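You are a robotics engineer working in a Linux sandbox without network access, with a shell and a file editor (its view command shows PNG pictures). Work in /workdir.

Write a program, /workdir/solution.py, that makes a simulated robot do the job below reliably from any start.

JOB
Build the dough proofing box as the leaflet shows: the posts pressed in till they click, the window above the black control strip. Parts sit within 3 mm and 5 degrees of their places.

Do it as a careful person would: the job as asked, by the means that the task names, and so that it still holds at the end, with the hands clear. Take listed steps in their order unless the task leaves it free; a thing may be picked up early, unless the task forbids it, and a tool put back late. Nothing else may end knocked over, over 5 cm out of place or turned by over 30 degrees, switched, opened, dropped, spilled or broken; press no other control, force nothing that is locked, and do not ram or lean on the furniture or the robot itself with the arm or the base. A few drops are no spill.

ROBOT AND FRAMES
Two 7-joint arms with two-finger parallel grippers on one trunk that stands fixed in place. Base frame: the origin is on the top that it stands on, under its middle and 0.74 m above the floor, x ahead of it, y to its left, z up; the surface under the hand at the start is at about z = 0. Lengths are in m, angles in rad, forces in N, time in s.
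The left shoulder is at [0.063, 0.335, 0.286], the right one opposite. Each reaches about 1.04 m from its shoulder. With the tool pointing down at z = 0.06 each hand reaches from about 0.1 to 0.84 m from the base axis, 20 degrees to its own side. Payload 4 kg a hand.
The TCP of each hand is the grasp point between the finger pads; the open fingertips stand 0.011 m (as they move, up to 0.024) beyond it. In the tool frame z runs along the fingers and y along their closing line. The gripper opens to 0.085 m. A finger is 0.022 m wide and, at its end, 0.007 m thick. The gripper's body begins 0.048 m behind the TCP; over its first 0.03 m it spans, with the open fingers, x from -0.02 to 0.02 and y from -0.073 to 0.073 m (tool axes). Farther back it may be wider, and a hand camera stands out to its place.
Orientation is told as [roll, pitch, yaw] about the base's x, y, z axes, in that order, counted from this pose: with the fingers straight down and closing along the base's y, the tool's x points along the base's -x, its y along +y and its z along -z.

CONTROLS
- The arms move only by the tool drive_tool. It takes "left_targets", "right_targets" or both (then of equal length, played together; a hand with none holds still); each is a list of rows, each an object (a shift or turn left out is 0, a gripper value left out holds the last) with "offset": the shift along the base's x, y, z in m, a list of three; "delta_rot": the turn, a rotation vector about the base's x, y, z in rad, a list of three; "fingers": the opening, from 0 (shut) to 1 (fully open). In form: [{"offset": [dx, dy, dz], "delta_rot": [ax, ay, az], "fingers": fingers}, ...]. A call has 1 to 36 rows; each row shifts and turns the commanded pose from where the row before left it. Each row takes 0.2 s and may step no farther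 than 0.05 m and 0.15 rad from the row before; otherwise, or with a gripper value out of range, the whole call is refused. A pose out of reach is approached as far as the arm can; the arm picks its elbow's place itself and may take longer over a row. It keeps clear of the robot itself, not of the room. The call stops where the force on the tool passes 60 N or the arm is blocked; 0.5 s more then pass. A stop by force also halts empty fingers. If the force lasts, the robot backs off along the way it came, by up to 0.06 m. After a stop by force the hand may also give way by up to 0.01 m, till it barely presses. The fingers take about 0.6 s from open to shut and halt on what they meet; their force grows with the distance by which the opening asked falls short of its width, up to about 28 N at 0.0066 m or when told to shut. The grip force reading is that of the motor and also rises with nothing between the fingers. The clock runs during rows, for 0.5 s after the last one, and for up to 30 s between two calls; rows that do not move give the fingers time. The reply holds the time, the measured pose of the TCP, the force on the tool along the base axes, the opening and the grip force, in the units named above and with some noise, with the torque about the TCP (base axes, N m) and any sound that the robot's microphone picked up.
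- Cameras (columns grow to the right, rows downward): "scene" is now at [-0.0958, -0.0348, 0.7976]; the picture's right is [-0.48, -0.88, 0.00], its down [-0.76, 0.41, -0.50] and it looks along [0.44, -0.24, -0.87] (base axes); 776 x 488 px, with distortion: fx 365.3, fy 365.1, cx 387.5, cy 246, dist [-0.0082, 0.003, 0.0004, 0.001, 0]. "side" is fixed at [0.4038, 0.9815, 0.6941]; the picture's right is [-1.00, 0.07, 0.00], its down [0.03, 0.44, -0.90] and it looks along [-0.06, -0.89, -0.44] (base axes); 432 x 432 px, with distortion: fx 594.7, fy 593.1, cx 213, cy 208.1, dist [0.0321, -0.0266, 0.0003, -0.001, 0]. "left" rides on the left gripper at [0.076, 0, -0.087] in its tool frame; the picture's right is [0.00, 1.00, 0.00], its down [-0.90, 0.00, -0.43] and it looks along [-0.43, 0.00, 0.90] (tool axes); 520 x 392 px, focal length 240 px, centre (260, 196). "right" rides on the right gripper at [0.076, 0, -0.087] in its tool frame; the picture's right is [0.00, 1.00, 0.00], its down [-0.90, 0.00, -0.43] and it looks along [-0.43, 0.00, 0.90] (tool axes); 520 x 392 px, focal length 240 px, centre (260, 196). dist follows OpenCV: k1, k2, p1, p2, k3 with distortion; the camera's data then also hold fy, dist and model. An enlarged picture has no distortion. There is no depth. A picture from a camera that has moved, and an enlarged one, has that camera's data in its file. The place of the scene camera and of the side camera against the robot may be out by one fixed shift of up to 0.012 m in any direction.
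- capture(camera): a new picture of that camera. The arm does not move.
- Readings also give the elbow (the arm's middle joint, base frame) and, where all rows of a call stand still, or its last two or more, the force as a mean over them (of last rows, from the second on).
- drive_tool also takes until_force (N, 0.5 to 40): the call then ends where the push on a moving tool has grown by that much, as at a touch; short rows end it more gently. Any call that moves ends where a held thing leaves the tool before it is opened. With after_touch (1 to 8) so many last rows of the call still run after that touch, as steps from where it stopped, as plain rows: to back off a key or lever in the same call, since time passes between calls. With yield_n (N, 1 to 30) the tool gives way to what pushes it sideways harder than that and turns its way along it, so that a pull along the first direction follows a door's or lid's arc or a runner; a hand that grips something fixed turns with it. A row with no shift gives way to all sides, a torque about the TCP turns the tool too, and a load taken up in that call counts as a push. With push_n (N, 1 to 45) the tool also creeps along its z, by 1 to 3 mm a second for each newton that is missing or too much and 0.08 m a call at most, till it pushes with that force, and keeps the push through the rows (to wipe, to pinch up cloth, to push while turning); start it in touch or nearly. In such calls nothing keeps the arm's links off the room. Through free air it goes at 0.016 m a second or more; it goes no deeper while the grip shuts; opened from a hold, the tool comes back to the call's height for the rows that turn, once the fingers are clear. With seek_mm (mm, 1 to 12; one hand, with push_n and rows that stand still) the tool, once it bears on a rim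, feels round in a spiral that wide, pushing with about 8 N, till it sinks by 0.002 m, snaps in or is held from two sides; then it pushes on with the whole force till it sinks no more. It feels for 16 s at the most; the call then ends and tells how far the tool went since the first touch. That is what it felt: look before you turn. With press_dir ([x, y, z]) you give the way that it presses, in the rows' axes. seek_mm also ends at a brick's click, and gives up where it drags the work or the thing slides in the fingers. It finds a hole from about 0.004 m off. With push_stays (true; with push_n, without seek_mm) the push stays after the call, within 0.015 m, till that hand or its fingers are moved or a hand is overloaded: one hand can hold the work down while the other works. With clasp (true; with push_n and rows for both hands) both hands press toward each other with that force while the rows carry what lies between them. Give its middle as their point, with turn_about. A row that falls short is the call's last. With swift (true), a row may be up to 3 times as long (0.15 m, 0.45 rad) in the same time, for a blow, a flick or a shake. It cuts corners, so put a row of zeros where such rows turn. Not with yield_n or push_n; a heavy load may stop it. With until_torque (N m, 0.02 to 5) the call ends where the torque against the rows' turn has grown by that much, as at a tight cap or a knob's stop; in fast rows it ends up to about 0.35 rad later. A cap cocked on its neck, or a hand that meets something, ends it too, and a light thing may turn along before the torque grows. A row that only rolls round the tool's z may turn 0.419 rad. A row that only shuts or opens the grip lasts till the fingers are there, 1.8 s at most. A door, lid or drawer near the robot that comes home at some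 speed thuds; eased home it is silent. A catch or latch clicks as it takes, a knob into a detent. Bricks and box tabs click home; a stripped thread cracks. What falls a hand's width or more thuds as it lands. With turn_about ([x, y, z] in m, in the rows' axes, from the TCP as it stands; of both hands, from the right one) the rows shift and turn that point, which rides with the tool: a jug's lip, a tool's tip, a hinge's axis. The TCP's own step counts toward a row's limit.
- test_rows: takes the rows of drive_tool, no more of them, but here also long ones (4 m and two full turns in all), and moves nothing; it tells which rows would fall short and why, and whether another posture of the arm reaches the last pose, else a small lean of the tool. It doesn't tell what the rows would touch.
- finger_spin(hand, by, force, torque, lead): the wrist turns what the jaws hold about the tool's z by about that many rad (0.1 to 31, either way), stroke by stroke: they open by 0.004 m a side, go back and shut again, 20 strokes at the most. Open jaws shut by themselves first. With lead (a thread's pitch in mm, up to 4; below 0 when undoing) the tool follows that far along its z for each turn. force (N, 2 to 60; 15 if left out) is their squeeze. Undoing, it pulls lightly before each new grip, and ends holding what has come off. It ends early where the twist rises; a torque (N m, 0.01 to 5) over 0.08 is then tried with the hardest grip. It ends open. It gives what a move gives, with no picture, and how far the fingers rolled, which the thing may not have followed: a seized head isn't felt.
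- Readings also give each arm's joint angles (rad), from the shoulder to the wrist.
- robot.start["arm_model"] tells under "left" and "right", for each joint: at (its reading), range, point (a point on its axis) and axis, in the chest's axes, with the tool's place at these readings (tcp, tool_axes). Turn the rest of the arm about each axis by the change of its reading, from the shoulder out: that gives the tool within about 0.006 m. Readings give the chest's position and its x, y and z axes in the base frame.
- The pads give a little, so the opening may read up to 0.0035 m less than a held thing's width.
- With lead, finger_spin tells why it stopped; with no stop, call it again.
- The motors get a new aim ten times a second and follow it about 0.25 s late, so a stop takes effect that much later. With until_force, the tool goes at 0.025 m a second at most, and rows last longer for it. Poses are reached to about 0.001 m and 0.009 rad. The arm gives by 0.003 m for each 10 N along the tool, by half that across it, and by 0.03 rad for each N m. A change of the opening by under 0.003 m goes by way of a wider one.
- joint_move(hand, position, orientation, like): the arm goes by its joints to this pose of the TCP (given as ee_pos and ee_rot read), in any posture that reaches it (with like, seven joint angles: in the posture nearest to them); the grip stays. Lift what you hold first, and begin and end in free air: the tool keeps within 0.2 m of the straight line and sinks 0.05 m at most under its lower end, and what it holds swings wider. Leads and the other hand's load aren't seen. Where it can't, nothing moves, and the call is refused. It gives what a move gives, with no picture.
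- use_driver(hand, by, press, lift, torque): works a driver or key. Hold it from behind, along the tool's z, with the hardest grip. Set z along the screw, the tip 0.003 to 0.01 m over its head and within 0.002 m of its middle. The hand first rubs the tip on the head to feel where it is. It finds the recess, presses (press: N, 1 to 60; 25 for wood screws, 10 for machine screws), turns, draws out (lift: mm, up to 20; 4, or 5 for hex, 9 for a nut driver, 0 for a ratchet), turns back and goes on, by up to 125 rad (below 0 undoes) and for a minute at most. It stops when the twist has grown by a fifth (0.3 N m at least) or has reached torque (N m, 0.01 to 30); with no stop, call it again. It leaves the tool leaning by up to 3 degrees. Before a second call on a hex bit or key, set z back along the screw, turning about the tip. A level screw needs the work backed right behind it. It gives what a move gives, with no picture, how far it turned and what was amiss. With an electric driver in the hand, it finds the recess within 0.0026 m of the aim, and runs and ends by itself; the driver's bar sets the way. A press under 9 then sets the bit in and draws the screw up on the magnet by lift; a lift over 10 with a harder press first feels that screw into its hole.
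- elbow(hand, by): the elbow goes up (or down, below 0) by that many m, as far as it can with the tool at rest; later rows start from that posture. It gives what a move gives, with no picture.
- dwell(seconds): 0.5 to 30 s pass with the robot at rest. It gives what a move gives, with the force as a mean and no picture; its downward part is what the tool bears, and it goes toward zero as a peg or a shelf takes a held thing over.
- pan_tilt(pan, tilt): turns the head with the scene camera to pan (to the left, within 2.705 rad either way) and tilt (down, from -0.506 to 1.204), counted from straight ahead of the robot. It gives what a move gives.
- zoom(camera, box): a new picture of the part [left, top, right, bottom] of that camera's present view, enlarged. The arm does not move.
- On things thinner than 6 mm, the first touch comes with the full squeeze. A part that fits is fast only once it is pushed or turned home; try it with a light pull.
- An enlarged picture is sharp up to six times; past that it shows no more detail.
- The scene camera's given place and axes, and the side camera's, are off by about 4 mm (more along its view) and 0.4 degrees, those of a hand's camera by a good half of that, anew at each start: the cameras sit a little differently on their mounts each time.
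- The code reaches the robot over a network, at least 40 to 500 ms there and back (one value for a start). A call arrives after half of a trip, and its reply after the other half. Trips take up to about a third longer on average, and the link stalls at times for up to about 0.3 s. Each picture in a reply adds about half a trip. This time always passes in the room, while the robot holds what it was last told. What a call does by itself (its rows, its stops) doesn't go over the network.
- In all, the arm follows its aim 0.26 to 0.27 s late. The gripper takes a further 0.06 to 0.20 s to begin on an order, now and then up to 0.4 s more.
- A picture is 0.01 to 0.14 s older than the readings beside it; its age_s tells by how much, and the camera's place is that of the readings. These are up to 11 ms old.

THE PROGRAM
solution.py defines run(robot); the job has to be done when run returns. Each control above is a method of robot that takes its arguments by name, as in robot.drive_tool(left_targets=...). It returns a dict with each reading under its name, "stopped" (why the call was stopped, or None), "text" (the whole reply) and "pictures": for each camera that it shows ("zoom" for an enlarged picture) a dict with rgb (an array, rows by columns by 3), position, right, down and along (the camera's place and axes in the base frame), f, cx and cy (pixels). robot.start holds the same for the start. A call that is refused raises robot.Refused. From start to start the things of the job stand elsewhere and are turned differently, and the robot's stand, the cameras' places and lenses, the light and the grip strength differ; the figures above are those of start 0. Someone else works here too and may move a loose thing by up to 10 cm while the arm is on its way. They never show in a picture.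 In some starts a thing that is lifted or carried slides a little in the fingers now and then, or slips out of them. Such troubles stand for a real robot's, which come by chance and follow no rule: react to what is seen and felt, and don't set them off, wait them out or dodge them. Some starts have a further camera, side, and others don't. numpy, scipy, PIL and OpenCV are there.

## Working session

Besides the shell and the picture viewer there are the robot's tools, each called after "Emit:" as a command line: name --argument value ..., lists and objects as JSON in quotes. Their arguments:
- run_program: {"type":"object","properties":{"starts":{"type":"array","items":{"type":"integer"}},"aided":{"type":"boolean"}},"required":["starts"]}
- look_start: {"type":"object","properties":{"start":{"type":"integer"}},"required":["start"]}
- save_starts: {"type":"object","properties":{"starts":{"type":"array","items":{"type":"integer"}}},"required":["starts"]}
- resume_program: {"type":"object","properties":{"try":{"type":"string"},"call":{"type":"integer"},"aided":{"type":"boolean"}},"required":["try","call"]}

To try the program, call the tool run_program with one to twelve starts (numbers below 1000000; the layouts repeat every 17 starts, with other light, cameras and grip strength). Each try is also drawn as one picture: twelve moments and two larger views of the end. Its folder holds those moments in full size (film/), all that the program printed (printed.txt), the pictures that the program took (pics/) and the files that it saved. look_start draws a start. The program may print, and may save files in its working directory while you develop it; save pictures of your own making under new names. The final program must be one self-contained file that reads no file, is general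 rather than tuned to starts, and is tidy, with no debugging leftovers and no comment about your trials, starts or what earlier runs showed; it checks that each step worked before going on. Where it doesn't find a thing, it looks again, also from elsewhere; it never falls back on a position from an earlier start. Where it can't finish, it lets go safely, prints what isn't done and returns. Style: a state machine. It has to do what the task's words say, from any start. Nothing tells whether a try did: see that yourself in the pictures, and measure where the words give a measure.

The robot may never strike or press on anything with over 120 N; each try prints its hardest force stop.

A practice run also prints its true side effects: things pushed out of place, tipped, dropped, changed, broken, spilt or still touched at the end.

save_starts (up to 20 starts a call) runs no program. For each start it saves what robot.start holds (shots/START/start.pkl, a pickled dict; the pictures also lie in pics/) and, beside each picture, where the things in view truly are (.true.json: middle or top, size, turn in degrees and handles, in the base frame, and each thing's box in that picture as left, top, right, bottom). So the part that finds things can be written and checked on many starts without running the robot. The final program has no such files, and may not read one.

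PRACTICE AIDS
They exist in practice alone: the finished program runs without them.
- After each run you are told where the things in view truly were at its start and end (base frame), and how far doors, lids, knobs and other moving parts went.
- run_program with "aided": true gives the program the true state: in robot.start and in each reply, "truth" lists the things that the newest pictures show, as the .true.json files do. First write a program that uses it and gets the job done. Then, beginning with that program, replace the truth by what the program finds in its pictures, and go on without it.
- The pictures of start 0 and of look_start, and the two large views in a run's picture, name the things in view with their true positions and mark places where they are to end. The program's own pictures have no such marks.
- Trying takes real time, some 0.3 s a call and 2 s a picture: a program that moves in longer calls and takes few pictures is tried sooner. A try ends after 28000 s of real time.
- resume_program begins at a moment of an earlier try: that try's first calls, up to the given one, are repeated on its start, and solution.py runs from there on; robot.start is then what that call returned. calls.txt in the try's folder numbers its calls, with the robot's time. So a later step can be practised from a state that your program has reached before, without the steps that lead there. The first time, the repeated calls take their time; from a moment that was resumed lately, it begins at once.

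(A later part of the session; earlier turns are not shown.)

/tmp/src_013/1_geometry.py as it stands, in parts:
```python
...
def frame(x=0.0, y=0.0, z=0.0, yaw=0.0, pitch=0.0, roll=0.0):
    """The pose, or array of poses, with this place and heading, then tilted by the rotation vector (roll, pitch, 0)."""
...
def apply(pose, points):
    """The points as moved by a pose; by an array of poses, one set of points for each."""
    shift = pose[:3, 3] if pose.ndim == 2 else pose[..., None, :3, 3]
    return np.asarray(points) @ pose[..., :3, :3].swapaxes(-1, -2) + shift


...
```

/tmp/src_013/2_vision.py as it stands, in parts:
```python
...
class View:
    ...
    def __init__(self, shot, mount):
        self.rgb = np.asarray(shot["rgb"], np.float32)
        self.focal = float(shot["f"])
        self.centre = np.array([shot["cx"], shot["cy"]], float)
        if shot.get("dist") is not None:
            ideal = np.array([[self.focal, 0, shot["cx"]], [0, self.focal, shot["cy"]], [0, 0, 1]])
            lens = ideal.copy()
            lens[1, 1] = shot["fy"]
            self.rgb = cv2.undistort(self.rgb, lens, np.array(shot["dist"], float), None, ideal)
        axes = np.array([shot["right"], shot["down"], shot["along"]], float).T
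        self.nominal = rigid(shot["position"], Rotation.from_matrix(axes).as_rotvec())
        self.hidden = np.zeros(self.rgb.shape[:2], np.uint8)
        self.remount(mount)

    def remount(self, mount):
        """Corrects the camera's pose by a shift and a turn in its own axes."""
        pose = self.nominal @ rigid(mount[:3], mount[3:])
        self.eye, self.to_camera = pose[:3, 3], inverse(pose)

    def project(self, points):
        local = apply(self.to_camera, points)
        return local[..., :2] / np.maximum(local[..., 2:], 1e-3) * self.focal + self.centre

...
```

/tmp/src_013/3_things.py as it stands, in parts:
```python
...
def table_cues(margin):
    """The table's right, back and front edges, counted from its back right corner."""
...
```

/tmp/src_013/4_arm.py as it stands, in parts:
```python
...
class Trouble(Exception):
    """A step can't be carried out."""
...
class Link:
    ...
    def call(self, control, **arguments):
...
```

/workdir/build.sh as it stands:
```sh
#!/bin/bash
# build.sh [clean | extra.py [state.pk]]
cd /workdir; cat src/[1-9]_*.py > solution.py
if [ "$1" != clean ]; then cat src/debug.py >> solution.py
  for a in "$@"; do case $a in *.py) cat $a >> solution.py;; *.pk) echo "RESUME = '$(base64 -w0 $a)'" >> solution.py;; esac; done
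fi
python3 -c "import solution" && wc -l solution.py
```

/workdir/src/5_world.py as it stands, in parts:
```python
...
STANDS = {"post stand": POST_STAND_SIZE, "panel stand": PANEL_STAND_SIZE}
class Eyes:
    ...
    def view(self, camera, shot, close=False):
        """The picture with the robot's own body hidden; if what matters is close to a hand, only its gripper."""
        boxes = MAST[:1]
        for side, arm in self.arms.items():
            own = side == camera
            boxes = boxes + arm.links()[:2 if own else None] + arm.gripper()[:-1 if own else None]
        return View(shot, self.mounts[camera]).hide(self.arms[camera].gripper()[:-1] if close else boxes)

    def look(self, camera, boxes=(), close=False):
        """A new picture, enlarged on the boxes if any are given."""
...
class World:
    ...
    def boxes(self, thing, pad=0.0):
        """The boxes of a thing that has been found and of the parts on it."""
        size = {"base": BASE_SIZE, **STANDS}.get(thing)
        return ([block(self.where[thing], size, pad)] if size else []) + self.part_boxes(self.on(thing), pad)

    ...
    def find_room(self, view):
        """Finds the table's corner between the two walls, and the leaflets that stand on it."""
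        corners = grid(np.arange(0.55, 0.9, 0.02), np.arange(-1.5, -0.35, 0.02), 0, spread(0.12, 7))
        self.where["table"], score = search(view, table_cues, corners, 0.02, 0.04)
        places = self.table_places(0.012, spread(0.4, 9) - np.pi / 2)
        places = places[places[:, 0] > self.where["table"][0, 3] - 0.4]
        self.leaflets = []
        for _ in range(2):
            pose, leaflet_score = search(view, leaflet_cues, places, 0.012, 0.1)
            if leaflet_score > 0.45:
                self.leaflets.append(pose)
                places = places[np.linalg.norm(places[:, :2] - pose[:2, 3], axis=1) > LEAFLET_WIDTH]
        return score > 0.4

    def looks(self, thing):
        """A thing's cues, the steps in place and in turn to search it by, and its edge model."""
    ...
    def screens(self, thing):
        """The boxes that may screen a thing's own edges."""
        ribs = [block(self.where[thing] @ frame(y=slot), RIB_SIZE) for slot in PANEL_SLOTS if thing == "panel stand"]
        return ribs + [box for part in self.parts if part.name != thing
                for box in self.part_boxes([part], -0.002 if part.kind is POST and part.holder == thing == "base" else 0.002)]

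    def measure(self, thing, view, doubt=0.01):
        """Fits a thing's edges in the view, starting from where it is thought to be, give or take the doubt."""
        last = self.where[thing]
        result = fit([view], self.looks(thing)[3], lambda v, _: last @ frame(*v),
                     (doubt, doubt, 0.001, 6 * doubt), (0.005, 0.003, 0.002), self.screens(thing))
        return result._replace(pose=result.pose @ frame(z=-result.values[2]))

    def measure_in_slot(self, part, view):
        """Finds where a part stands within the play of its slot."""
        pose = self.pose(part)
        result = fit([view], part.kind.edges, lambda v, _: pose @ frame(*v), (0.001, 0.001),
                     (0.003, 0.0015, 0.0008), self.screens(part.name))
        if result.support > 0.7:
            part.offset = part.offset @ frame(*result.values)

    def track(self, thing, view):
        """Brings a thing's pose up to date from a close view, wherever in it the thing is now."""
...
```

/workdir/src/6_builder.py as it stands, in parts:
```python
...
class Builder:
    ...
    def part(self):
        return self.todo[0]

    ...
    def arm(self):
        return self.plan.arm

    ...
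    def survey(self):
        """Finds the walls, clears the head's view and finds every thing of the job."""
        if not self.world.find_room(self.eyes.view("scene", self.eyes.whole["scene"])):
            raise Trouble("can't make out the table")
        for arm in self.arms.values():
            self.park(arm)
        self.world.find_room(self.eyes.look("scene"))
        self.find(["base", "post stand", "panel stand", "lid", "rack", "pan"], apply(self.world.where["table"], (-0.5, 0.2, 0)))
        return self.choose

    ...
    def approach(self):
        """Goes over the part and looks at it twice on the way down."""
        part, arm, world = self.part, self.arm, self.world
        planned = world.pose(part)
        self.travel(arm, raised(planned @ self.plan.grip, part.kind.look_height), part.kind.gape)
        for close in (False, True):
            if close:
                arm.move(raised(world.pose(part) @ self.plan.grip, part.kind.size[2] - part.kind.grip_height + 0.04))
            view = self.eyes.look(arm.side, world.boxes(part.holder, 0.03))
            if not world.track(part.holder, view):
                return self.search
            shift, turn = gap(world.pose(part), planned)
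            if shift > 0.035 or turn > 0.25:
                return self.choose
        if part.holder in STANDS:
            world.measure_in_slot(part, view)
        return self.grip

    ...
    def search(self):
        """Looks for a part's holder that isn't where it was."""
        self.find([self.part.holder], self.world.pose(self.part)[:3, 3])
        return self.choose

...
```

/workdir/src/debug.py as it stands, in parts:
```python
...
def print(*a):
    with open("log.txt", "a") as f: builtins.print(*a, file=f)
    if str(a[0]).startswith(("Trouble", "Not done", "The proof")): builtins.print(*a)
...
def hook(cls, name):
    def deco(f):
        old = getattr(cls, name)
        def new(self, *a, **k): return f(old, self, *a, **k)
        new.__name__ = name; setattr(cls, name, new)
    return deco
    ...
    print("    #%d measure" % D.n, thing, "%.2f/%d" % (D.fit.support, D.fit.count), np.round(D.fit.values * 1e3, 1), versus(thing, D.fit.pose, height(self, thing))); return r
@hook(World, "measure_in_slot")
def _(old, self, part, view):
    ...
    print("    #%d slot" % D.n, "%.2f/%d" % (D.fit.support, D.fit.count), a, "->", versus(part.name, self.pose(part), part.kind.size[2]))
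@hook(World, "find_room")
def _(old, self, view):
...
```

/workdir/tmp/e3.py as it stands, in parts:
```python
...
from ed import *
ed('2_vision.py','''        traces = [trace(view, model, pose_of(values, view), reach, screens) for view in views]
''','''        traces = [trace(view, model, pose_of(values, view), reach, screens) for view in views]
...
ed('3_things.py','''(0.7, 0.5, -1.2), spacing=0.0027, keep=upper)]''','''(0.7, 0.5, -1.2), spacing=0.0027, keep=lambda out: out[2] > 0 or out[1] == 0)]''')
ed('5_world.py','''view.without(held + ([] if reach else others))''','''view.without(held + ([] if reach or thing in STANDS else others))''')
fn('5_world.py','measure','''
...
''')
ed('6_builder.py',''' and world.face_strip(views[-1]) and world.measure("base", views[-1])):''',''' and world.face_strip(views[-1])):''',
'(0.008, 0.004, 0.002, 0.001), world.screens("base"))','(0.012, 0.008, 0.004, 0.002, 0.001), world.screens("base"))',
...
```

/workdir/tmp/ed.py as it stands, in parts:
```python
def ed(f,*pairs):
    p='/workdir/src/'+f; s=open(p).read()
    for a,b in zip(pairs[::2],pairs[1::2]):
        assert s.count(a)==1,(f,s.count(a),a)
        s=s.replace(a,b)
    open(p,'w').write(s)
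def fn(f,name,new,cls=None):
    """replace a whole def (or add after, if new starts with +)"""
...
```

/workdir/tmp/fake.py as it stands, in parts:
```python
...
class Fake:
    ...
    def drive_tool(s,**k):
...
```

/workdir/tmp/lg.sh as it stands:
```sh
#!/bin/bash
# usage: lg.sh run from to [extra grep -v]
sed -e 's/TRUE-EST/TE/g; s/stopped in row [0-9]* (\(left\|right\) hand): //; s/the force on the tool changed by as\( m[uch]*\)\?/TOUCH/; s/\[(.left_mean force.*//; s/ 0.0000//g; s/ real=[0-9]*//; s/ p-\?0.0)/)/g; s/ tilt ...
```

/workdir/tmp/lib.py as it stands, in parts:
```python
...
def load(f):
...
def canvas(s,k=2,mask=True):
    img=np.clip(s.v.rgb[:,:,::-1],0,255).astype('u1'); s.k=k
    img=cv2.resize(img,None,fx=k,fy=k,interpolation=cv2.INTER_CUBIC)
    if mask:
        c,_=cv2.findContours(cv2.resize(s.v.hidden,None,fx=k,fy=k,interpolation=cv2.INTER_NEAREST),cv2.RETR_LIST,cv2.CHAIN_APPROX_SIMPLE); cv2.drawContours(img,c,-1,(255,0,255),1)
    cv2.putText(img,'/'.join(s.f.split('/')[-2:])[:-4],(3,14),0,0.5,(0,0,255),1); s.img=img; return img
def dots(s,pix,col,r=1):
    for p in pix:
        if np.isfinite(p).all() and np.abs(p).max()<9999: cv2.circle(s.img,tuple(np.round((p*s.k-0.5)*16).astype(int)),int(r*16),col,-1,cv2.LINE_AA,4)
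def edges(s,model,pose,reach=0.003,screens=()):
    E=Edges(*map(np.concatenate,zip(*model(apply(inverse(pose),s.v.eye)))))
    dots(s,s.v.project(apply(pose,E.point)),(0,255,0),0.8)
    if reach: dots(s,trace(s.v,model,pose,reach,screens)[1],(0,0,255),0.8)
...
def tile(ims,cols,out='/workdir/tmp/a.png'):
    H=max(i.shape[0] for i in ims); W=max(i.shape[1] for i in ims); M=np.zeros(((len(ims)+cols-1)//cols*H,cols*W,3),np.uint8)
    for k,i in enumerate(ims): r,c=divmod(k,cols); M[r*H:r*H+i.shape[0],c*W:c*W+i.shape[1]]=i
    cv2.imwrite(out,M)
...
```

View /workdir/tmp/a.png

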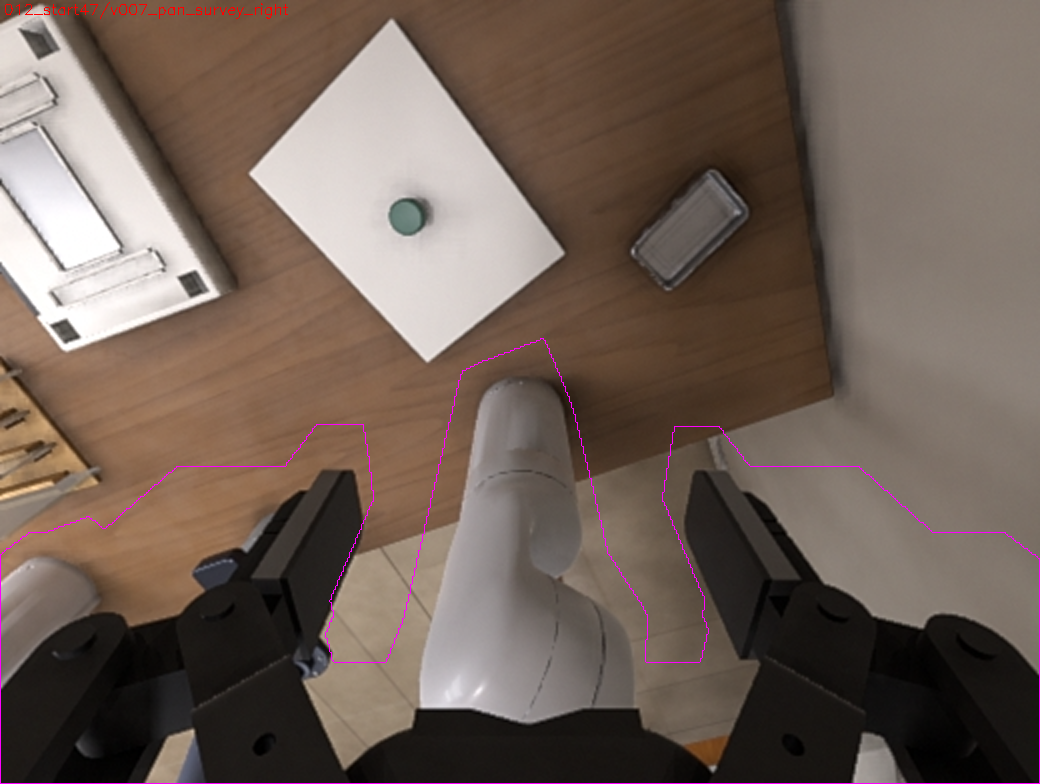

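```bash
cd /workdir; grep -h "mount" runs/013_start{38,55}/log.txt | cut -c1-150 | awk 'NR<4 || (NR>9 && NR<13)'; cat > tmp/t.py <<'E'
from lib import *
s=load('013_start49:000'); w=s.w
canvas(s,1); ims=[s.img]
for c in table_cues(0.005): dots(s,s.v.project(apply(frame(0.75,-0.725,0,0.02),c.inner)),(0,255,0))
for f in sorted(glob.glob('/workdir/runs/013_start38/v*window_cal*'))[:3]:
    s=load(f); canvas(s,1); edges(s,s.w.looks('base')[3],s.w.where['base'],0.004,s.w.screens('base')); ims.append(s.img)
tile(ims,2)
E
cd tmp; python3 t.py
```

```text
    mount 1.00/668 [-0.72 -0.48  0.18  2.09  2.81  3.24]  TRUE-EST(1.6 0.6 0.5 y0.3 tilt0)
    mount 0.75/522 [0. 0. 0. 0. 0. 0.]  TRUE-EST(-0.5 -1.1 0.5 y0.2 tilt0)
    mount 0.74/526 [0. 0. 0. 0. 0. 0.]  TRUE-EST(1.4 -0.5 0.5 y0.2 tilt0)
    mount 1.00/668 [ 0.7  -0.44  4.32  0.63 -4.17  2.61]  TRUE-EST(-0.7 1.0 0.5 y0.4 tilt0)
    mount 0.76/528 [0. 0. 0. 0. 0. 0.]  TRUE-EST(1.0 1.9 0.5 y-0.5 tilt0)
    mount 0.73/522 [0. 0. 0. 0. 0. 0.]  TRUE-EST(-0.6 0.9 0.5 y-0.5 tilt0)
```

View /workdir/tmp/a.png

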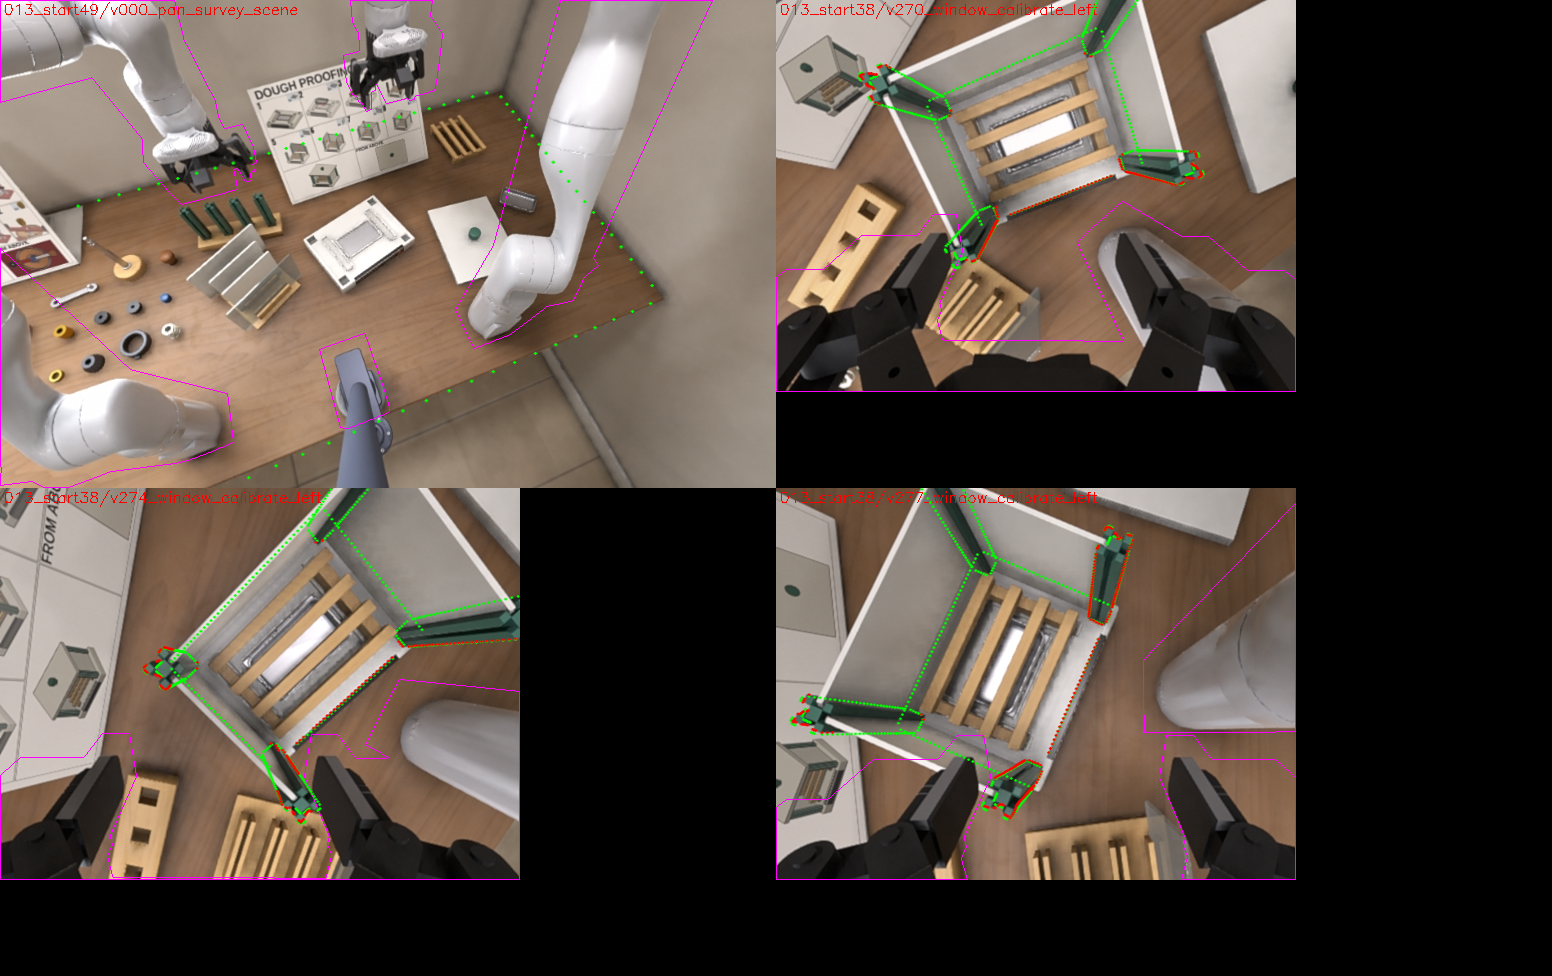

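```bash
cd /workdir; bash tmp/lg.sh 013_start53 140 186 "find\|ALIGN" | grep -v "op 0.02 $"; bash tmp/lg.sh 013_start53 366 392 "find\|ALIGN";  bash tmp/lg.sh 013_start53 440 470 "find\|ALIGN\|measure"
```

```text
 #140 l (0.4975 0.4325 0.1320 y91.7 p-0.1) F [0.4, 0.2, -0.2] T [-0.01, -0.01, 0.0] op 0.0401 
 #144 l (0.4974 0.4324 0.1331 y91.7 p-0.1) F [0.0, 0.0, -0.4] T [-0.05, -0.04, 0.01] op 0.0202 
#145 t=248 CARRY post 3
 #146 hold 0.80 nominal TE(-0.7 -0.3 -0.0 y-0.7) fit TE(0.6 -0.8 -0.2 y-0.7) p-0.0
 #148 measure base 0.99/122 [-0.2 0. 0.2 0.8] TE(0.7 0.7 0.3 y-0.3)
 #149 hold 0.39 nominal TE(-0.6 -0.8 -0.0 y-0.2 tilt1) fit TE(0.7 -1.3 -0.2 y-0.2 tilt1) p-0.0
 #151 l (0.1833 0.1521 0.1639 y-88.8) F [-0.1, -0.6, -0.1] T [0.0, 0.03, 0.04] op 0.0202 
 #155 l (0.1838 0.1511 0.1592 y-88.8) F [0.0, 1.0, 1.2] T [0.05, -0.04, -0.01] op 0.0202 TOUCH 
 #156 hold 0.38 nominal TE(-0.1 0.0 -0.7 y-0.2) fit TE(1.2 -0.4 -0.9 y-0.2) p-0.0
 over seat 20.4 []
#156 t=268 RETRY post 3
 nudge [0. 0.] twist 0 aim error [-0.132 -0.1942]
 #158 measure base 1.00/88 [-0.2 -0.1 0.3 -0.4] TE(0.9 0.8 0.2 y-0.3)
 #159 hold 0.62 nominal TE(-0.7 -0.4 -0.3 y-0.2) fit TE(0.6 -0.8 -0.5 y-0.2) p-0.0
 #161 l (0.1846 0.1527 0.1645 y-88.7 p0.1) F [-0.5, 0.0, -0.6] T [0.01, 0.02, -0.01] op 0.0202 
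 #165 l (0.1834 0.1528 0.1592 y-88.7 p0.1) F [-1.2, 0.1, 0.2] T [0.05, 0.05, 0.02] op 0.0202 TOUCH 
 #166 hold 0.49 nominal TE(-0.9 -0.5 0.3 y-0.3) fit TE(0.4 -0.9 0.1 y-0.3) p-0.0
 over seat 20.4 []
#166 t=281 RETRY post 3
 nudge [2. 0.] twist 0 aim error [ 0.6799 -0.3908]
 #168 measure base 1.00/90 [-0. 0. 0. -0.3] TE(0.9 0.8 0.5 y-0.3)
 #169 hold 0.99 nominal TE(-0.7 0.1 -0.8 y-0.3) fit TE(-0.2 0.8 -1.1 y-0.3) p-0.3
 #171 l (0.1819 0.1518 0.1643 y-88.7 p-0.4) F [0.2, 0.2, -0.3] T [0.0, 0.01, 0.0] op 0.0202 
 #175 l (0.1823 0.1537 0.1593 y-88.7 p-0.4) F [0.1, 0.8, 1.0] T [0.01, -0.01, 0.0] op 0.0202 TOUCH 
 #176 hold 0.90 nominal TE(-0.3 -0.6 0.2 y-0.3) fit TE(0.4 0.3 -0.5 y-0.3) p-0.3
 over seat 21.0 []
#176 t=294 RETRY post 3
 nudge [-2. 0.] twist 0 aim error [ 2.1826 -0.6593]
 #178 measure base 1.00/88 [-0.2 0. 0.3 0.1] TE(1.1 0.8 0.2 y-0.3)
 #179 hold 0.97 nominal TE(-0.8 0.0 -0.4 y-0.3) fit TE(-0.0 1.1 -1.4 y-0.3) p-0.3
 #181 l (0.1816 0.1499 0.1635 y-88.7 p-0.4) F [0.9, 0.2, 0.4] T [-0.02, -0.03, -0.01] op 0.0202 
 #185 l (0.1826 0.1502 0.1500 y-88.7 p0.1) F [-0.2, 1.4, -0.2] T [0.24, 0.04, 0.03] op 0.0202 
 #186 l (0.1827 0.1503 0.1395 y-88.6 p-0.3) F [-1.0, 0.9, 0.1] T [0.18, 0.04, 0.15] op 0.0202 TOUCH [('heard', 'snap')]
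 over seat 1.5 ['snap']
#186 t=310 PRESS post 3
 over seat 1.5 ['snap']
 #369 l (0.2181 -0.1455 0.0401 y-47.3 p-0.2) F [-0.1, 1.4, 1.7] T [-0.39, 0.45, -0.02] op 0.0298 
#370 t=637 CARRY lid
 #371 hold 1.00 nominal TE(0.3 0.0 0.1 y0.3) fit TE(0.8 -0.4 -0.7 y0.2) p-0.0
 #373 hold 0.22 nominal TE(0.4 2.3 -1.2 y-7.3) fit TE(0.8 1.9 -2.0 y-7.3) p-0.0
 #375 l (0.2766 0.2234 0.1950 y-88.2 p-0.1) F [0.9, 0.5, -2.6] T [-0.03, 0.0, 0.04] op 0.0298 
 #379 l (0.2763 0.2233 0.1906 y-88.7 p-0.1) F [0.9, 0.0, -1.9] T [0.01, 0.0, 0.01] op 0.0298 TOUCH 
 #380 hold 0.22 nominal TE(0.3 2.2 -1.6 y-7.3) fit TE(0.8 1.8 -2.4 y-7.3) p-0.0
 over seat 10.4 []
#380 t=652 RETRY lid
 nudge [0. 0.] twist 0 aim error [-0.186 -0.3297]
 #382 hold 0.23 nominal TE(-0.3 2.4 -1.3 y-7.3) fit TE(0.2 2.0 -2.1 y-7.3) p-0.0
 #384 l (0.2757 0.2231 0.1938 y-88.7) F [-0.7, -0.9, -1.9] T [-0.02, 0.01, 0.0] op 0.0298 
 #388 l (0.2767 0.2222 0.1906 y-88.7 p0.1) F [-0.4, 0.7, -2.0] T [-0.04, 0.02, 0.0] op 0.0298 TOUCH 
 #389 hold 0.25 nominal TE(-0.2 2.2 -0.6 y-7.3) fit TE(0.3 1.8 -1.4 y-7.4) p-0.0
 over seat 10.4 []
#389 t=664 RETRY lid
 nudge [2. 0.] twist 0 aim error [-1.4556 0.5431]
 #391 hold 0.20 nominal TE(-0.1 2.4 -0.9 y-7.3) fit TE(0.4 2.0 -1.7 y-7.4) p-0.0
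 #443 r (0.2705 -0.0663 0.0407 y66.0 p0.1) F [-0.2, 0.2, -0.5] T [-0.01, 0.02, -0.01] op 0.0646 
 #447 r (0.2713 -0.0667 0.0410 y65.9) F [1.8, 0.1, 0.6] T [0.19, 0.3, -0.06] op 0.0293 
#448 t=755 CARRY lid
 #449 hold 1.00 nominal TE(-0.3 -0.5 -0.6 y-0.0) fit TE(-0.7 0.1 -0.2 y0.1) p-0.0
 #451 hold 1.00 nominal TE(-0.2 0.4 -1.4 y0.3) fit TE(-0.5 0.5 -0.9 y0.3) p-0.0
 #453 r (0.2774 0.2222 0.1945 y31.7 p0.2) F [0.1, 0.0, -2.5] T [-0.01, 0.02, 0.0] op 0.0293 
 #457 r (0.2767 0.2226 0.1901 y31.8 p-0.1) F [0.3, -1.2, -1.8] T [0.04, 0.05, 0.02] op 0.0293 TOUCH 
 #458 hold 1.00 nominal TE(-0.3 -0.4 -1.1 y3.2) fit TE(-0.3 0.0 -1.0 y0.3) p-0.1
 over seat 9.0 []
#458 t=770 RETRY lid
 nudge [0. 0.] twist 0 aim error [ 0.1396 -0.1276]
 #460 hold 1.00 nominal TE(0.0 -0.7 -1.2 y3.2) fit TE(-0.2 -0.5 -0.9 y0.3) p-0.1
 #462 r (0.2765 0.2228 0.1948 y28.8 p-0.1) F [1.1, -0.1, -2.0] T [-0.01, 0.04, 0.02] op 0.0293 
 #466 r (0.2767 0.2226 0.1822 y28.7 p-0.1) F [-0.3, -1.4, 2.4] T [0.01, 0.01, -0.05] op 0.0293 
 #467 r (0.2768 0.2227 0.1822 y28.7 p-0.1) F [-2.5, -1.8, 11.2] T [-0.13, 0.01, -0.08] op 0.0293 
 over seat 0.9 []
 #468 r (0.2767 0.2224 0.1823 y28.8 p-0.1) F [0.0, 0.0, 0.8] T [0.03, 0.0, -0.01] op 0.0649 
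 placed lid TE(0.2 -0.4 0.0 y0.5) fit 1.00/135 [ 0.8 -0.4 0.3 3.5 -1.9 -0.2]
#470 t=790 FINISH 
The proofing box is built.
```

```bash
cd /workdir; bash tmp/lg.sh 013_start55 238 316 "find\|ALIGN" | grep -v "op 0.004. $" | cut -c1-150; grep -h "slot" runs/013_start*/log.txt | sed 's/TRUE-EST//g; s/ tilt0//g; s/ y[-0-9.]*)/)/g' | awk '{$1="";$2="";print}' | head -60 | paste - - 
```

```text
 #238 measure panel stand 0.72/26 [ -0.1 -3.8 -0. -21.1] TE(-7.3 11.7 0.0 y0.4)
 #238 measure panel stand 0.98/59 [ 1.3 -2. -0.6 6.1] TE(-0.6 1.8 0.6 y0.2)
 #240 measure panel stand 1.00/32 [-0.8 0.3 -0. 0.5] TE(0.2 1.5 0.0 y0.2)
 #240 measure panel stand 1.00/32 [ 0. -0.8 -0. 0.6] TE(0.2 1.5 0.0 y0.2)
 #240 slot 0.88/118 TE(0.6 1.0 -0.3 y0.2) -> TE(2.2 0.3 -0.3 y0.2)
 #242 r (0.2345 -0.0936 0.1137 y98.1 p-0.2) F [0.4, 0.0, 0.2] T [0.02, -0.01, 0.02] op 0.0321 
#247 t=402 CARRY back panel
 #248 hold 0.00 nominal TE(3.0 0.1 0.2 y-0.0) fit TE(2.7 0.1 -0.5 y-0.0) p0.2
 #250 measure base 0.89/222 [-0.8 -0.3 0.1 2.6] TE(-0.3 1.3 0.4 y-0.6)
 #251 hold 0.00 nominal TE(2.1 -0.1 0.8 y0.2) fit TE(1.7 -0.1 0.1 y0.2) p0.2
 #257 r (0.3429 -0.3800 0.2522 y66.5 p0.1) F [1.3, 1.1, 0.0] T [0.01, 0.02, 0.0] op 0.0042 TOUCH 
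 #258 hold 0.00 nominal TE(2.1 -0.4 0.5 y-0.5 tilt1) fit TE(1.8 -0.4 -0.1 y-0.5 tilt1) p0.2
 over seat 112.9 []
#258 t=418 RETRY back panel
 nudge [0. 0.] twist -0.04246644237061961 aim error [0.2799 1.2864]
 #261 measure base 0.90/224 [ 0.1 0.2 0.6 -0.3] TE(-0.4 1.0 -0.1 y-0.6)
 #262 hold 0.00 nominal TE(2.2 0.2 0.6 y0.5 tilt1) fit TE(1.9 0.2 -0.1 y0.5 tilt1) p0.2
 #268 r (0.3422 -0.3793 0.2520 y66.6) F [1.0, 2.0, 0.5] T [0.03, -0.03, 0.01] op 0.0042 TOUCH 
 #269 hold 0.00 nominal TE(2.6 0.7 0.7 y0.4) fit TE(2.2 0.7 0.1 y0.4) p0.2
 over seat 112.7 []
#269 t=430 RETRY back panel
 nudge [2. 0.] twist 0.024996690570098252 aim error [-0.1428 -0.0616]
 #272 measure base 0.91/264 [ 0.3 0. 0.6 -1. ] TE(-0.6 1.0 -0.1 y-0.5)
 #273 hold 0.00 nominal TE(2.9 0.0 0.2 y0.5) fit TE(2.6 0.0 -0.4 y0.5) p0.2
 #278 r (0.3417 -0.3827 0.2543 y66.4 p0.4) F [0.3, 0.3, -0.9] T [-0.05, -0.01, 0.01] op 0.0042 TOUCH 
 #279 hold 0.00 nominal TE(2.0 0.2 0.4 y-0.4) fit TE(1.7 0.2 -0.3 y-0.4) p0.2
 over seat 115.0 []
#279 t=442 RETRY back panel
 nudge [0.3 0. ] twist -0.34250268512456705 aim error [ 1.4199 -0.7392]
 #282 measure base 0.90/261 [-0.4 -0.2 0.4 0.3] TE(-0.3 1.2 0.1 y-0.5)
 #283 hold 0.00 nominal TE(2.1 -0.2 0.6 y-0.4) fit TE(1.7 -0.2 -0.1 y-0.4) p0.2
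 #289 r (0.3427 -0.3803 0.2527 y66.4 p-0.1) F [1.5, 2.6, 1.6] T [0.02, 0.01, 0.0] op 0.0042 TOUCH 
 #290 hold 0.00 nominal TE(2.8 0.2 1.1 y-0.4) fit TE(2.5 0.2 0.4 y-0.4) p0.2
 over seat 113.4 []
#290 t=455 RETRY back panel
 nudge [0. 2.] twist 0.04192514711295002 aim error [0.0168 0.8819]
 #293 measure base 0.90/262 [ 0.3 0.3 0.4 -0.3] TE(-0.5 0.9 0.1 y-0.5)
 #294 hold 0.00 nominal TE(2.3 0.1 0.6 y0.2) fit TE(2.0 0.1 -0.0 y0.2) p0.2
 #300 r (0.3444 -0.3811 0.2528 y66.6 p0.4) F [0.6, 1.6, -0.1] T [0.01, -0.01, 0.0] op 0.0042 TOUCH 
 #301 hold 0.00 nominal TE(2.0 -0.5 0.9 y0.4) fit TE(1.6 -0.5 0.2 y0.4) p0.2
 over seat 113.5 []
#301 t=468 RETRY back panel
 nudge [-1.7 2. ] twist -0.10690501667769653 aim error [0.0875 2.7829]
 #304 measure base 0.87/217 [ 0.1 -0.3 0.2 0.9] TE(-0.7 1.1 0.3 y-0.6)
 #305 hold 0.00 nominal TE(1.9 0.2 0.7 y0.5) fit TE(1.6 0.2 -0.0 y0.5) p0.2
 #315 r (0.3438 -0.3793 0.1397 y66.6 p0.1) F [-0.1, 0.4, 0.0] T [0.06, 0.01, -0.06] op 0.0042 TOUCH 
 over seat 0.4 []
#315 t=493 PRESS back panel
 #316 r (0.3438 -0.3792 0.1397 y66.6 p0.1) F [-1.0, 0.7, 0.4] T [-0.02, -0.01, -0.06] op 0.0042 TOUCH 
  0.62/65 (0.8 -0.7 0.5) -> (0.8 -0.7 0.5)	  0.70/73 (1.4 -0.1 0.5) -> (0.8 -0.2 0.5)
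  0.83/70 (0.4 -0.6 0.5) -> (0.5 -0.7 0.5)	  0.71/74 (-0.7 -0.3 0.5) -> (0.2 -0.4 0.5)
  0.91/183 (1.1 0.6 -0.3) -> (0.2 -0.1 -0.3)	  0.93/157 (1.4 0.6 -0.3) -> (0.5 -0.4 -0.3)
  0.84/141 (0.8 2.2 -0.3) -> (1.9 0.9 -0.3)	  0.75/100 (-0.1 0.1 -0.3) -> (-0.7 0.6 -0.3)
  0.68/71 (-1.6 -0.2 0.5) -> (-1.6 -0.2 0.5)	  0.83/86 (0.2 0.2 0.5) -> (-0.3 -0.0 0.5)
  0.64/67 (-0.7 0.5 0.5) -> (-0.7 0.5 0.5)	  0.66/69 (0.2 -0.1 0.5) -> (0.2 -0.1 0.5)
  0.92/123 (0.3 1.4 -0.3) -> (-0.3 0.7 -0.3)	  0.81/136 (0.3 1.1 -0.3) -> (-1.0 0.1 -0.3)
  0.89/73 (1.4 -0.8 0.5) -> (0.4 -0.2 0.5)	  0.88/72 (0.6 -0.3 0.5) -> (0.7 0.2 0.5)
  0.82/67 (0.6 0.4 0.5) -> (0.3 0.9 0.5)	  0.66/69 (2.5 -0.3 0.5) -> (2.5 -0.3 0.5)
  0.82/110 (1.8 -0.1 -0.3) -> (0.3 0.3 -0.3)	  0.89/150 (1.3 -0.1 -0.3) -> (0.6 -0.1 -0.3)
  0.83/140 (2.1 0.9 -0.3) -> (1.1 0.7 -0.3)	  0.71/74 (1.1 0.3 0.5) -> (0.4 0.2 0.5)
  0.70/73 (0.9 -0.4 0.5) -> (-0.0 -0.5 0.5)	  0.65/68 (-0.1 0.1 0.5) -> (-0.1 0.1 0.5)
  0.63/66 (0.8 1.0 0.5) -> (0.8 1.0 0.5)	  0.57/116 (0.1 1.5 -0.3) -> (0.1 1.5 -0.3)
  0.65/110 (-0.0 1.9 -0.3) -> (-0.0 1.9 -0.3)	  0.91/153 (0.9 0.3 -0.3) -> (0.2 -0.6 -0.3)
  0.55/112 (0.2 0.1 -0.3) -> (0.2 0.1 -0.3)	  0.67/70 (0.6 0.6 0.5) -> (0.6 0.6 0.5)
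  0.57/59 (1.0 -0.9 0.5) -> (1.0 -0.9 0.5)	  0.58/60 (-0.6 -0.4 0.5) -> (-0.6 -0.4 0.5)
  0.67/70 (0.0 -0.0 0.5) -> (0.0 -0.0 0.5)	  0.98/119 (0.2 0.6 -0.3) -> (1.6 -0.2 -0.3)
  0.87/146 (0.4 1.3 -0.3) -> (-0.7 0.4 -0.3)	  0.90/152 (0.1 1.6 -0.3) -> (-0.9 0.5 -0.3)
  0.65/87 (0.0 0.4 -0.3) -> (0.0 0.4 -0.3)	  0.56/58 (0.4 -1.4 0.5) -> (0.4 -1.4 0.5)
  0.84/69 (0.2 -0.9 0.5) -> (0.2 -0.9 0.5)	  0.76/65 (0.6 -0.6 0.5) -> (0.3 -0.6 0.5)
  0.71/74 (2.4 -0.8 0.5) -> (3.0 -1.0 0.5)	  0.95/191 (1.7 0.1 -0.3) -> (0.3 -0.2 -0.3)
  0.89/149 (1.1 -0.3 -0.3) -> (0.5 -0.8 -0.3)	  0.91/153 (1.9 0.2 -0.3) -> (1.7 -0.5 -0.3)
  0.44/88 (0.7 -1.2 -0.3) -> (0.7 -1.2 -0.3)	  0.62/64 (-0.4 -1.3 0.5) -> (-0.4 -1.3 0.5)
  0.55/57 (0.5 -1.1 0.5) -> (0.5 -1.1 0.5)	  0.82/72 (0.5 -1.4 0.5) -> (0.3 -1.4 0.5)
  0.81/68 (0.3 0.3 0.5) -> (-0.7 0.1 0.5)	  0.80/66 (-0.7 0.8 0.5) -> (-0.7 0.6 0.5)
  0.73/76 (-0.6 0.3 0.5) -> (-0.8 0.0 0.5)	  0.78/81 (1.3 0.5 0.5) -> (-0.8 0.2 0.5)
  0.88/118 (0.6 1.0 -0.3) -> (2.2 0.3 -0.3)	  0.80/134 (0.4 1.1 -0.3) -> (-0.8 0.2 -0.3)
  0.85/143 (0.5 1.5 -0.3) -> (-0.2 0.6 -0.3)	
```

```bash
cd /workdir; cat > tmp/x2.py <<'E'
def main(robot):
    s = robot.start
    h = "left" if s["left_opening"] < 0.03 else "right"
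    builtins.print(s["clock"], s[h + "_ee_pos"], s[h + "_ee_rot"])
    r = robot.drive_tool(**{h + "_targets": [{}] * 2}, push_n=14, seek_mm=4, press_dir=[0, 0, -1])
    builtins.print(r["text"][:900].replace("\n", " | "))
    builtins.print({k: v for k, v in r.items() if k not in s})
E
./build.sh tmp/x2.py; sed -n '257,258p' runs/013_start55/calls.txt | cut -c1-200;  sed -n '155,156p' runs/013_start53/calls.txt | cut -c1-200
```

```text
1708 solution.py
257 417.5 s drive_tool
258 417.6 s capture
155 268.4 s drive_tool
156 268.5 s zoom
```

Emit:
resume_program --try "013_start53" --call 175 --aided true

```text
start 53: the program ran to its end; ended at 299 s after 1 calls; force stops 0; side effects: proof post1 is still touched; picture: runs/014_start53/film.png
truly, at the start (base frame, m): proofer base middle [0.276, 0.222, 0.02], turned -179.0 degrees; water pan middle [0.3, -0.319, 0.008], turned -3.0 degrees; slatted rack middle [0.459, -0.149, 0.015], turned -171.0 degrees; proofer lid middle [0.216, -0.081, 0.019], turned -137.0 degrees; clear window panel middle [0.275, 0.416, 0.065], turned -81.0 degrees; short side panel middle [0.316, 0.422, 0.065], turned -81.0 degrees; short side panel middle [0.358, 0.428, 0.065], turned -81.0 degrees; long back panel middle [0.4, 0.434, 0.065], turned -81.0 degrees; corner post middle [0.495, 0.488, 0.076], turned -89.0 degrees; corner post middle [0.497, 0.433, 0.076], turned -89.0 degrees; corner post middle [0.498, 0.378, 0.076], turned -89.0 degrees; corner post middle [0.499, 0.323, 0.076], turned -89.0 degrees; panel stand middle [0.337, 0.425, 0.015], turned -81.0 degrees; leaflet middle [0.649, 0.149, 0.133], turned -91.0 degrees; crank knob middle [0.469, 0.65, 0.021], turned 90.0 degrees; post stand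 middle [0.497, 0.405, 0.013], turned -89.0 degrees
truly, at the end (base frame, m): proofer base middle [0.276, 0.222, 0.02], turned -179.0 degrees; water pan middle [0.275, 0.223, 0.042], turned 1.0 degrees; slatted rack middle [0.276, 0.223, 0.049], turned -179.0 degrees; proofer lid middle [0.216, -0.081, 0.019], turned -137.0 degrees; clear window panel middle [0.275, 0.416, 0.065], turned -81.0 degrees; short side panel middle [0.316, 0.422, 0.065], turned -81.0 degrees; short side panel middle [0.358, 0.428, 0.065], turned -81.0 degrees; long back panel middle [0.4, 0.434, 0.065], turned -81.0 degrees; corner post middle [0.495, 0.488, 0.076], turned -89.0 degrees; corner post middle [0.182, 0.15, 0.082], turned 91.0 degrees; corner post middle [0.372, 0.154, 0.082], turned -179.0 degrees; corner post middle [0.369, 0.294, 0.082], turned 1.0 degrees; panel stand middle [0.337, 0.425, 0.015], turned -81.0 degrees; post stand middle [0.497, 0.405, 0.013], turned -89.0 degrees
293.7 [0.1824, 0.1538, 0.1592] [-0.002, 0.007, 1.593]
clock: 298.9 | left_ee_pos: [0.1822, 0.1514, 0.139] | left_ee_rot: [0.0, 0.028, 1.59] | left_wrist_force: [-0.5, 0.1, 1.0] | left_mean force: [0.14, 0.18, 6.28] | left_torque: [0.0, -0.03, 0.01] | left_opening: 0.0199 | left_grasp_force: 30.0 | left_joint angles: [0.421, 0.098, -0.557, 2.447, 0.066, 0.59, 0.522] | left_elbow: [0.0975, 0.3226, 0.7064] | right_ee_pos: [0.3932, -0.261, 0.3603] | right_ee_rot: [-0.004, 0.002, -2.939] | right_wrist_force: [0.5, 0.1, -0.2] | right_mean force: [0.06, 0.06, -0.02] | right_torque: [0.02, 0.0, -0.02] | right_opening: 0.0504 | right_grasp_force: 0.0 | right_joint angles: [0.332, 0.061, 0.145, 1.623, -0.012, 1.454, 0.017] | right_elbow: [0.09, -0.3236, 0.7064] | left joints allow a turn about the tool's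 z of: [4.363, -3.665] | the left tool went since the first touch: [-0.0004, -0.0023, -0.0202] | chest position: [0.0001, 0.0001, 0.2857] | chest axes: [[1.0, 0.0, 0.0], [0.0, 1.0, 0.0], [0.0, 
{'left_mean force': [0.14, 0.18, 6.28], 'right_mean force': [0.06, 0.06, -0.02], 'the left tool went since the first touch': [-0.0004, -0.0023, -0.0202], 'heard': 'snap', 'stopped in row 2 (left hand)': 'it sank and bears again, or is held from two sides; the commanded pose is now the measured one'}
```

Emit:
resume_program --try "013_start55" --call 278 --aided true

```text
start 55: the program ran to its end; ended at 457 s after 1 calls; force stops 0; side effects: proof back is still touched; picture: runs/015_start55/film.png
truly, at the start (base frame, m): proofer base middle [0.279, -0.353, 0.02], turned -113.0 degrees; water pan middle [0.314, -0.913, 0.008], turned -104.0 degrees; slatted rack middle [0.374, -0.648, 0.015], turned -157.0 degrees; proofer lid middle [0.09, -0.632, 0.019], turned -18.0 degrees; clear window panel middle [0.11, -0.113, 0.065], turned -82.0 degrees; short side panel middle [0.152, -0.107, 0.065], turned -82.0 degrees; short side panel middle [0.193, -0.101, 0.065], turned -82.0 degrees; long back panel middle [0.235, -0.096, 0.065], turned -82.0 degrees; corner post middle [0.341, 0.036, 0.076], turned -81.0 degrees; corner post middle [0.35, -0.018, 0.076], turned -81.0 degrees; corner post middle [0.358, -0.073, 0.076], turned -81.0 degrees; corner post middle [0.366, -0.127, 0.076], turned -81.0 degrees; post stand middle [0.354, -0.045, 0.013], turned -81.0 degrees; crank knob middle [0.419, 0.1, 0.021], turned 90.0 degrees; spindle middle [0.429, 0.195, 0.085], turned -90.0 degrees; spindle cap middle [0.319, 0.12, 0.009], turned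 90.0 degrees
truly, at the end (base frame, m): proofer base middle [0.279, -0.353, 0.02], turned -114.0 degrees; water pan middle [0.278, -0.353, 0.042], turned 66.0 degrees; slatted rack middle [0.278, -0.352, 0.049], turned -114.0 degrees; proofer lid middle [0.09, -0.632, 0.019], turned -18.0 degrees; clear window panel middle [0.11, -0.113, 0.065], turned -82.0 degrees; short side panel middle [0.152, -0.107, 0.065], turned -82.0 degrees; short side panel middle [0.193, -0.101, 0.065], turned -82.0 degrees; long back panel middle [0.34, -0.382, 0.173], turned -113.0 degrees; corner post middle [0.177, -0.412, 0.082], turned 156.0 degrees; corner post middle [0.252, -0.238, 0.082], turned -114.0 degrees; corner post middle [0.381, -0.293, 0.082], turned 156.0 degrees; corner post middle [0.305, -0.468, 0.082], turned 157.0 degrees; leaflet middle [0.567, -0.32, 0.133], turned -81.0 degrees; panel stand middle [0.172, -0.104, 0.015], turned -82.0 degrees; post stand middle [0.354, -0.045, 0.013], turned -81.0 degrees; mill foot middle [0.299, 0.53, 0.075], turned -90.0 degrees
441.9 [0.3418, -0.3825, 0.2543] [0.002, -0.007, -1.983]
clock: 456.5 | left_ee_pos: [0.151, 0.657, 0.3589] | left_ee_rot: [0.002, -0.002, -1.845] | left_wrist_force: [-0.3, 0.2, 0.1] | left_mean force: [0.01, 0.01, 0.0] | left_torque: [0.05, 0.0, 0.01] | left_opening: 0.0851 | left_grasp_force: 0.1 | left_joint angles: [-1.262, 0.065, 0.049, 1.625, -0.005, 1.454, 0.012] | left_elbow: [0.0631, 0.3594, 0.705] | right_ee_pos: [0.3456, -0.3663, 0.2158] | right_ee_rot: [0.007, -0.169, -1.968] | right_wrist_force: [-0.3, -0.2, 0.0] | right_mean force: [0.73, 1.82, 7.89] | right_torque: [-0.07, 0.01, 0.0] | right_opening: 0.0039 | right_grasp_force: 40.5 | right_joint angles: [0.099, 0.113, 0.07, 2.079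, 0.175, 1.021, 1.047] | right_elbow: [0.1112, -0.3301, 0.7033] | right joints allow a turn about the tool's z of: [4.189, -2.094] | the right tool went since the first touch: [0.0034, 0.0158, -0.0377] | chest position: [-0.0001, 0.0001, 0.2857] | chest axes: [[1.0, 0.0, 0.0], [0.0, 1.0, 0.0], [
{'left_mean force': [0.01, 0.01, 0.0], 'right_mean force': [0.73, 1.82, 7.89], 'the right tool went since the first touch': [0.0034, 0.0158, -0.0377], 'stopped in row 2 (right hand)': 'it sank and bears again, or is held from two sides; the commanded pose is now the measured one'}
```

```bash
cd /workdir; cat > tmp/t.py <<'E'
import re,glob,numpy as np
P={'post':[],'pan':[]}
for f in sorted(glob.glob('/workdir/runs/013*/log.txt')):
    name=None
    for l in open(f):
        m=re.search(r'APPROACH (.*)',l)
        if m: name=m.group(1)
        m=re.search(r'slot ([\d.]+)/\d+ +TRUE-EST\((\S+) (\S+).*TRUE-EST\((\S+) (\S+)',l)
        if m: P['post' if 'post' in name else 'pan'].append([float(x) for x in m.groups()])
for k,v in P.items():
    v=np.array(v); v=v[v[:,0]>0.7]; print(k,len(v),'mean',v.mean(0).round(2),'rms',np.sqrt((v**2).mean(0)).round(2))
E
python3 tmp/t.py
cat > tmp/e1.py <<'E'
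from ed import *
ed('5_world.py',
'''                     (doubt, doubt, 0.001, 6 * doubt), (0.005, 0.003, 0.002), self.screens(thing))''',
'''                     (doubt, doubt, 0.001 if view.calibrated else 0.005, 6 * doubt),
                     (0.008, 0.005, 0.003, 0.002)[view.calibrated:], self.screens(thing))''',
'return score > 0.4\n','return score > 0.2\n')
ed('2_vision.py','''        self.remount(mount)

''','''        self.calibrated = bool(mount.any())
        self.remount(mount)

''')
ed('6_builder.py','''        if not self.world.find_room(self.eyes.view("scene", self.eyes.whole["scene"])):
            raise Trouble("can't make out the table")
''','''        if not any(self.world.find_room(view) for view in self.eyes.glances()):
            raise Trouble("can't make out the table")
''')
fn('5_world.py','look','''+
    def glances(self):
        """The head's view as it stands, then turned to either side."""
        yield self.view("scene", self.whole["scene"])
        pan, tilt = self.link.readings["head pan, tilt"]
        for turn in (-0.3, 0.3, 0):
            self.link.call("pan_tilt", pan=pan + turn, tilt=tilt)
            yield self.look("scene")
''')
E
cd tmp; python3 e1.py; python3 -c "
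import pickle; s=pickle.load(open('/workdir/shots/0/start.pkl','rb')); print([k for k in s if 'head' in k])"
```

```text
post 15 mean [ 0.79  0.51 -0.19  0.2  -0.2 ] rms [0.8  0.95 0.65 0.92 0.64]
pan 19 mean [0.88 0.88 0.74 0.34 0.13] rms [0.88 1.1  1.   1.02 0.5 ]
['head pan, tilt']
```

```bash
cd /workdir; cat > tmp/e1.py <<'E'
from ed import *
fn('5_world.py','measure_in_slot','')
ed('6_builder.py','''        if part.holder in STANDS:
            world.measure_in_slot(part, view)
''','','''            view = self.eyes.look(arm.side, world.boxes(part.holder, 0.03))
            if not world.track(part.holder, view):
''','''            if not world.track(part.holder, self.eyes.look(arm.side, world.boxes(part.holder, 0.03))):
''')
s=open('/workdir/src/debug.py').read(); i=s.index('@hook(World, "measure_in_slot")'); j=s.index('@hook(World, "find_room")'); open('/workdir/src/debug.py','w').write(s[:i]+s[j:])
E
cd tmp; python3 e1.py; cd ..; grep -A1 "CHOOSE\|CARRY back" runs/013_start52/log.txt | grep -v "^--" | cut -c1-130 | sed -n '13,24p'; ls runs/013_start52/*.pk; ls -la runs/013_start52/*.pk | head -1
```

```text
#132 t=247 real=336 CHOOSE post 3
    plan left grip (0.0000 0.0000 0.1250 y0.0 p0.0) seat (-0.0950 0.0700 0.0140 y180.0 p-0.0) cost 0.13
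#157 t=293 real=394 CHOOSE post 4
    plan left grip (0.0000 0.0000 0.1250 y0.0 p0.0) seat (0.0950 0.0700 0.0140 y180.0 p-0.0) cost 0.17
#182 t=341 real=451 CHOOSE back panel
    plan left grip (0.0000 0.0000 0.1060 y0.0 p0.0) seat (0.0000 0.0700 0.0340 y180.0 p-0.0) cost 0.16
#193 t=358 real=469 CARRY back panel
    #194 hold 0.00 nominal  TRUE-EST(1.0 -0.4 0.0 y0.3 tilt0) fit  TRUE-EST(1.0 -0.4 0.2 y0.3 tilt0) p-0.0
#213 t=400 real=532 CHOOSE side panel 1
    plan right grip (0.0000 0.0000 0.1060 y180.0 p0.0) seat (-0.0950 0.0000 0.0340 y90.0 p-0.0) cost 0.71
#247 t=472 real=603 CHOOSE side panel 2
    plan right grip (0.0000 0.0000 0.1060 y180.0 p0.0) seat (0.0950 0.0000 0.0340 y90.0 p-0.0) cost 0.03
runs/013_start52/s005_choose.pk
runs/013_start52/s018_choose.pk
runs/013_start52/s042_choose.pk
runs/013_start52/s066_choose.pk
runs/013_start52/s091_choose.pk
runs/013_start52/s107_choose.pk
runs/013_start52/s132_choose.pk
runs/013_start52/s157_choose.pk
runs/013_start52/s182_choose.pk
runs/013_start52/s213_choose.pk
runs/013_start52/s247_choose.pk
runs/013_start52/s278_choose.pk
runs/013_start52/s309_choose.pk
runs/013_start52/s336_choose.pk
-rw-r--r-- 1 agent agent 7535 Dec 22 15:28 runs/013_start52/s005_choose.pk
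```

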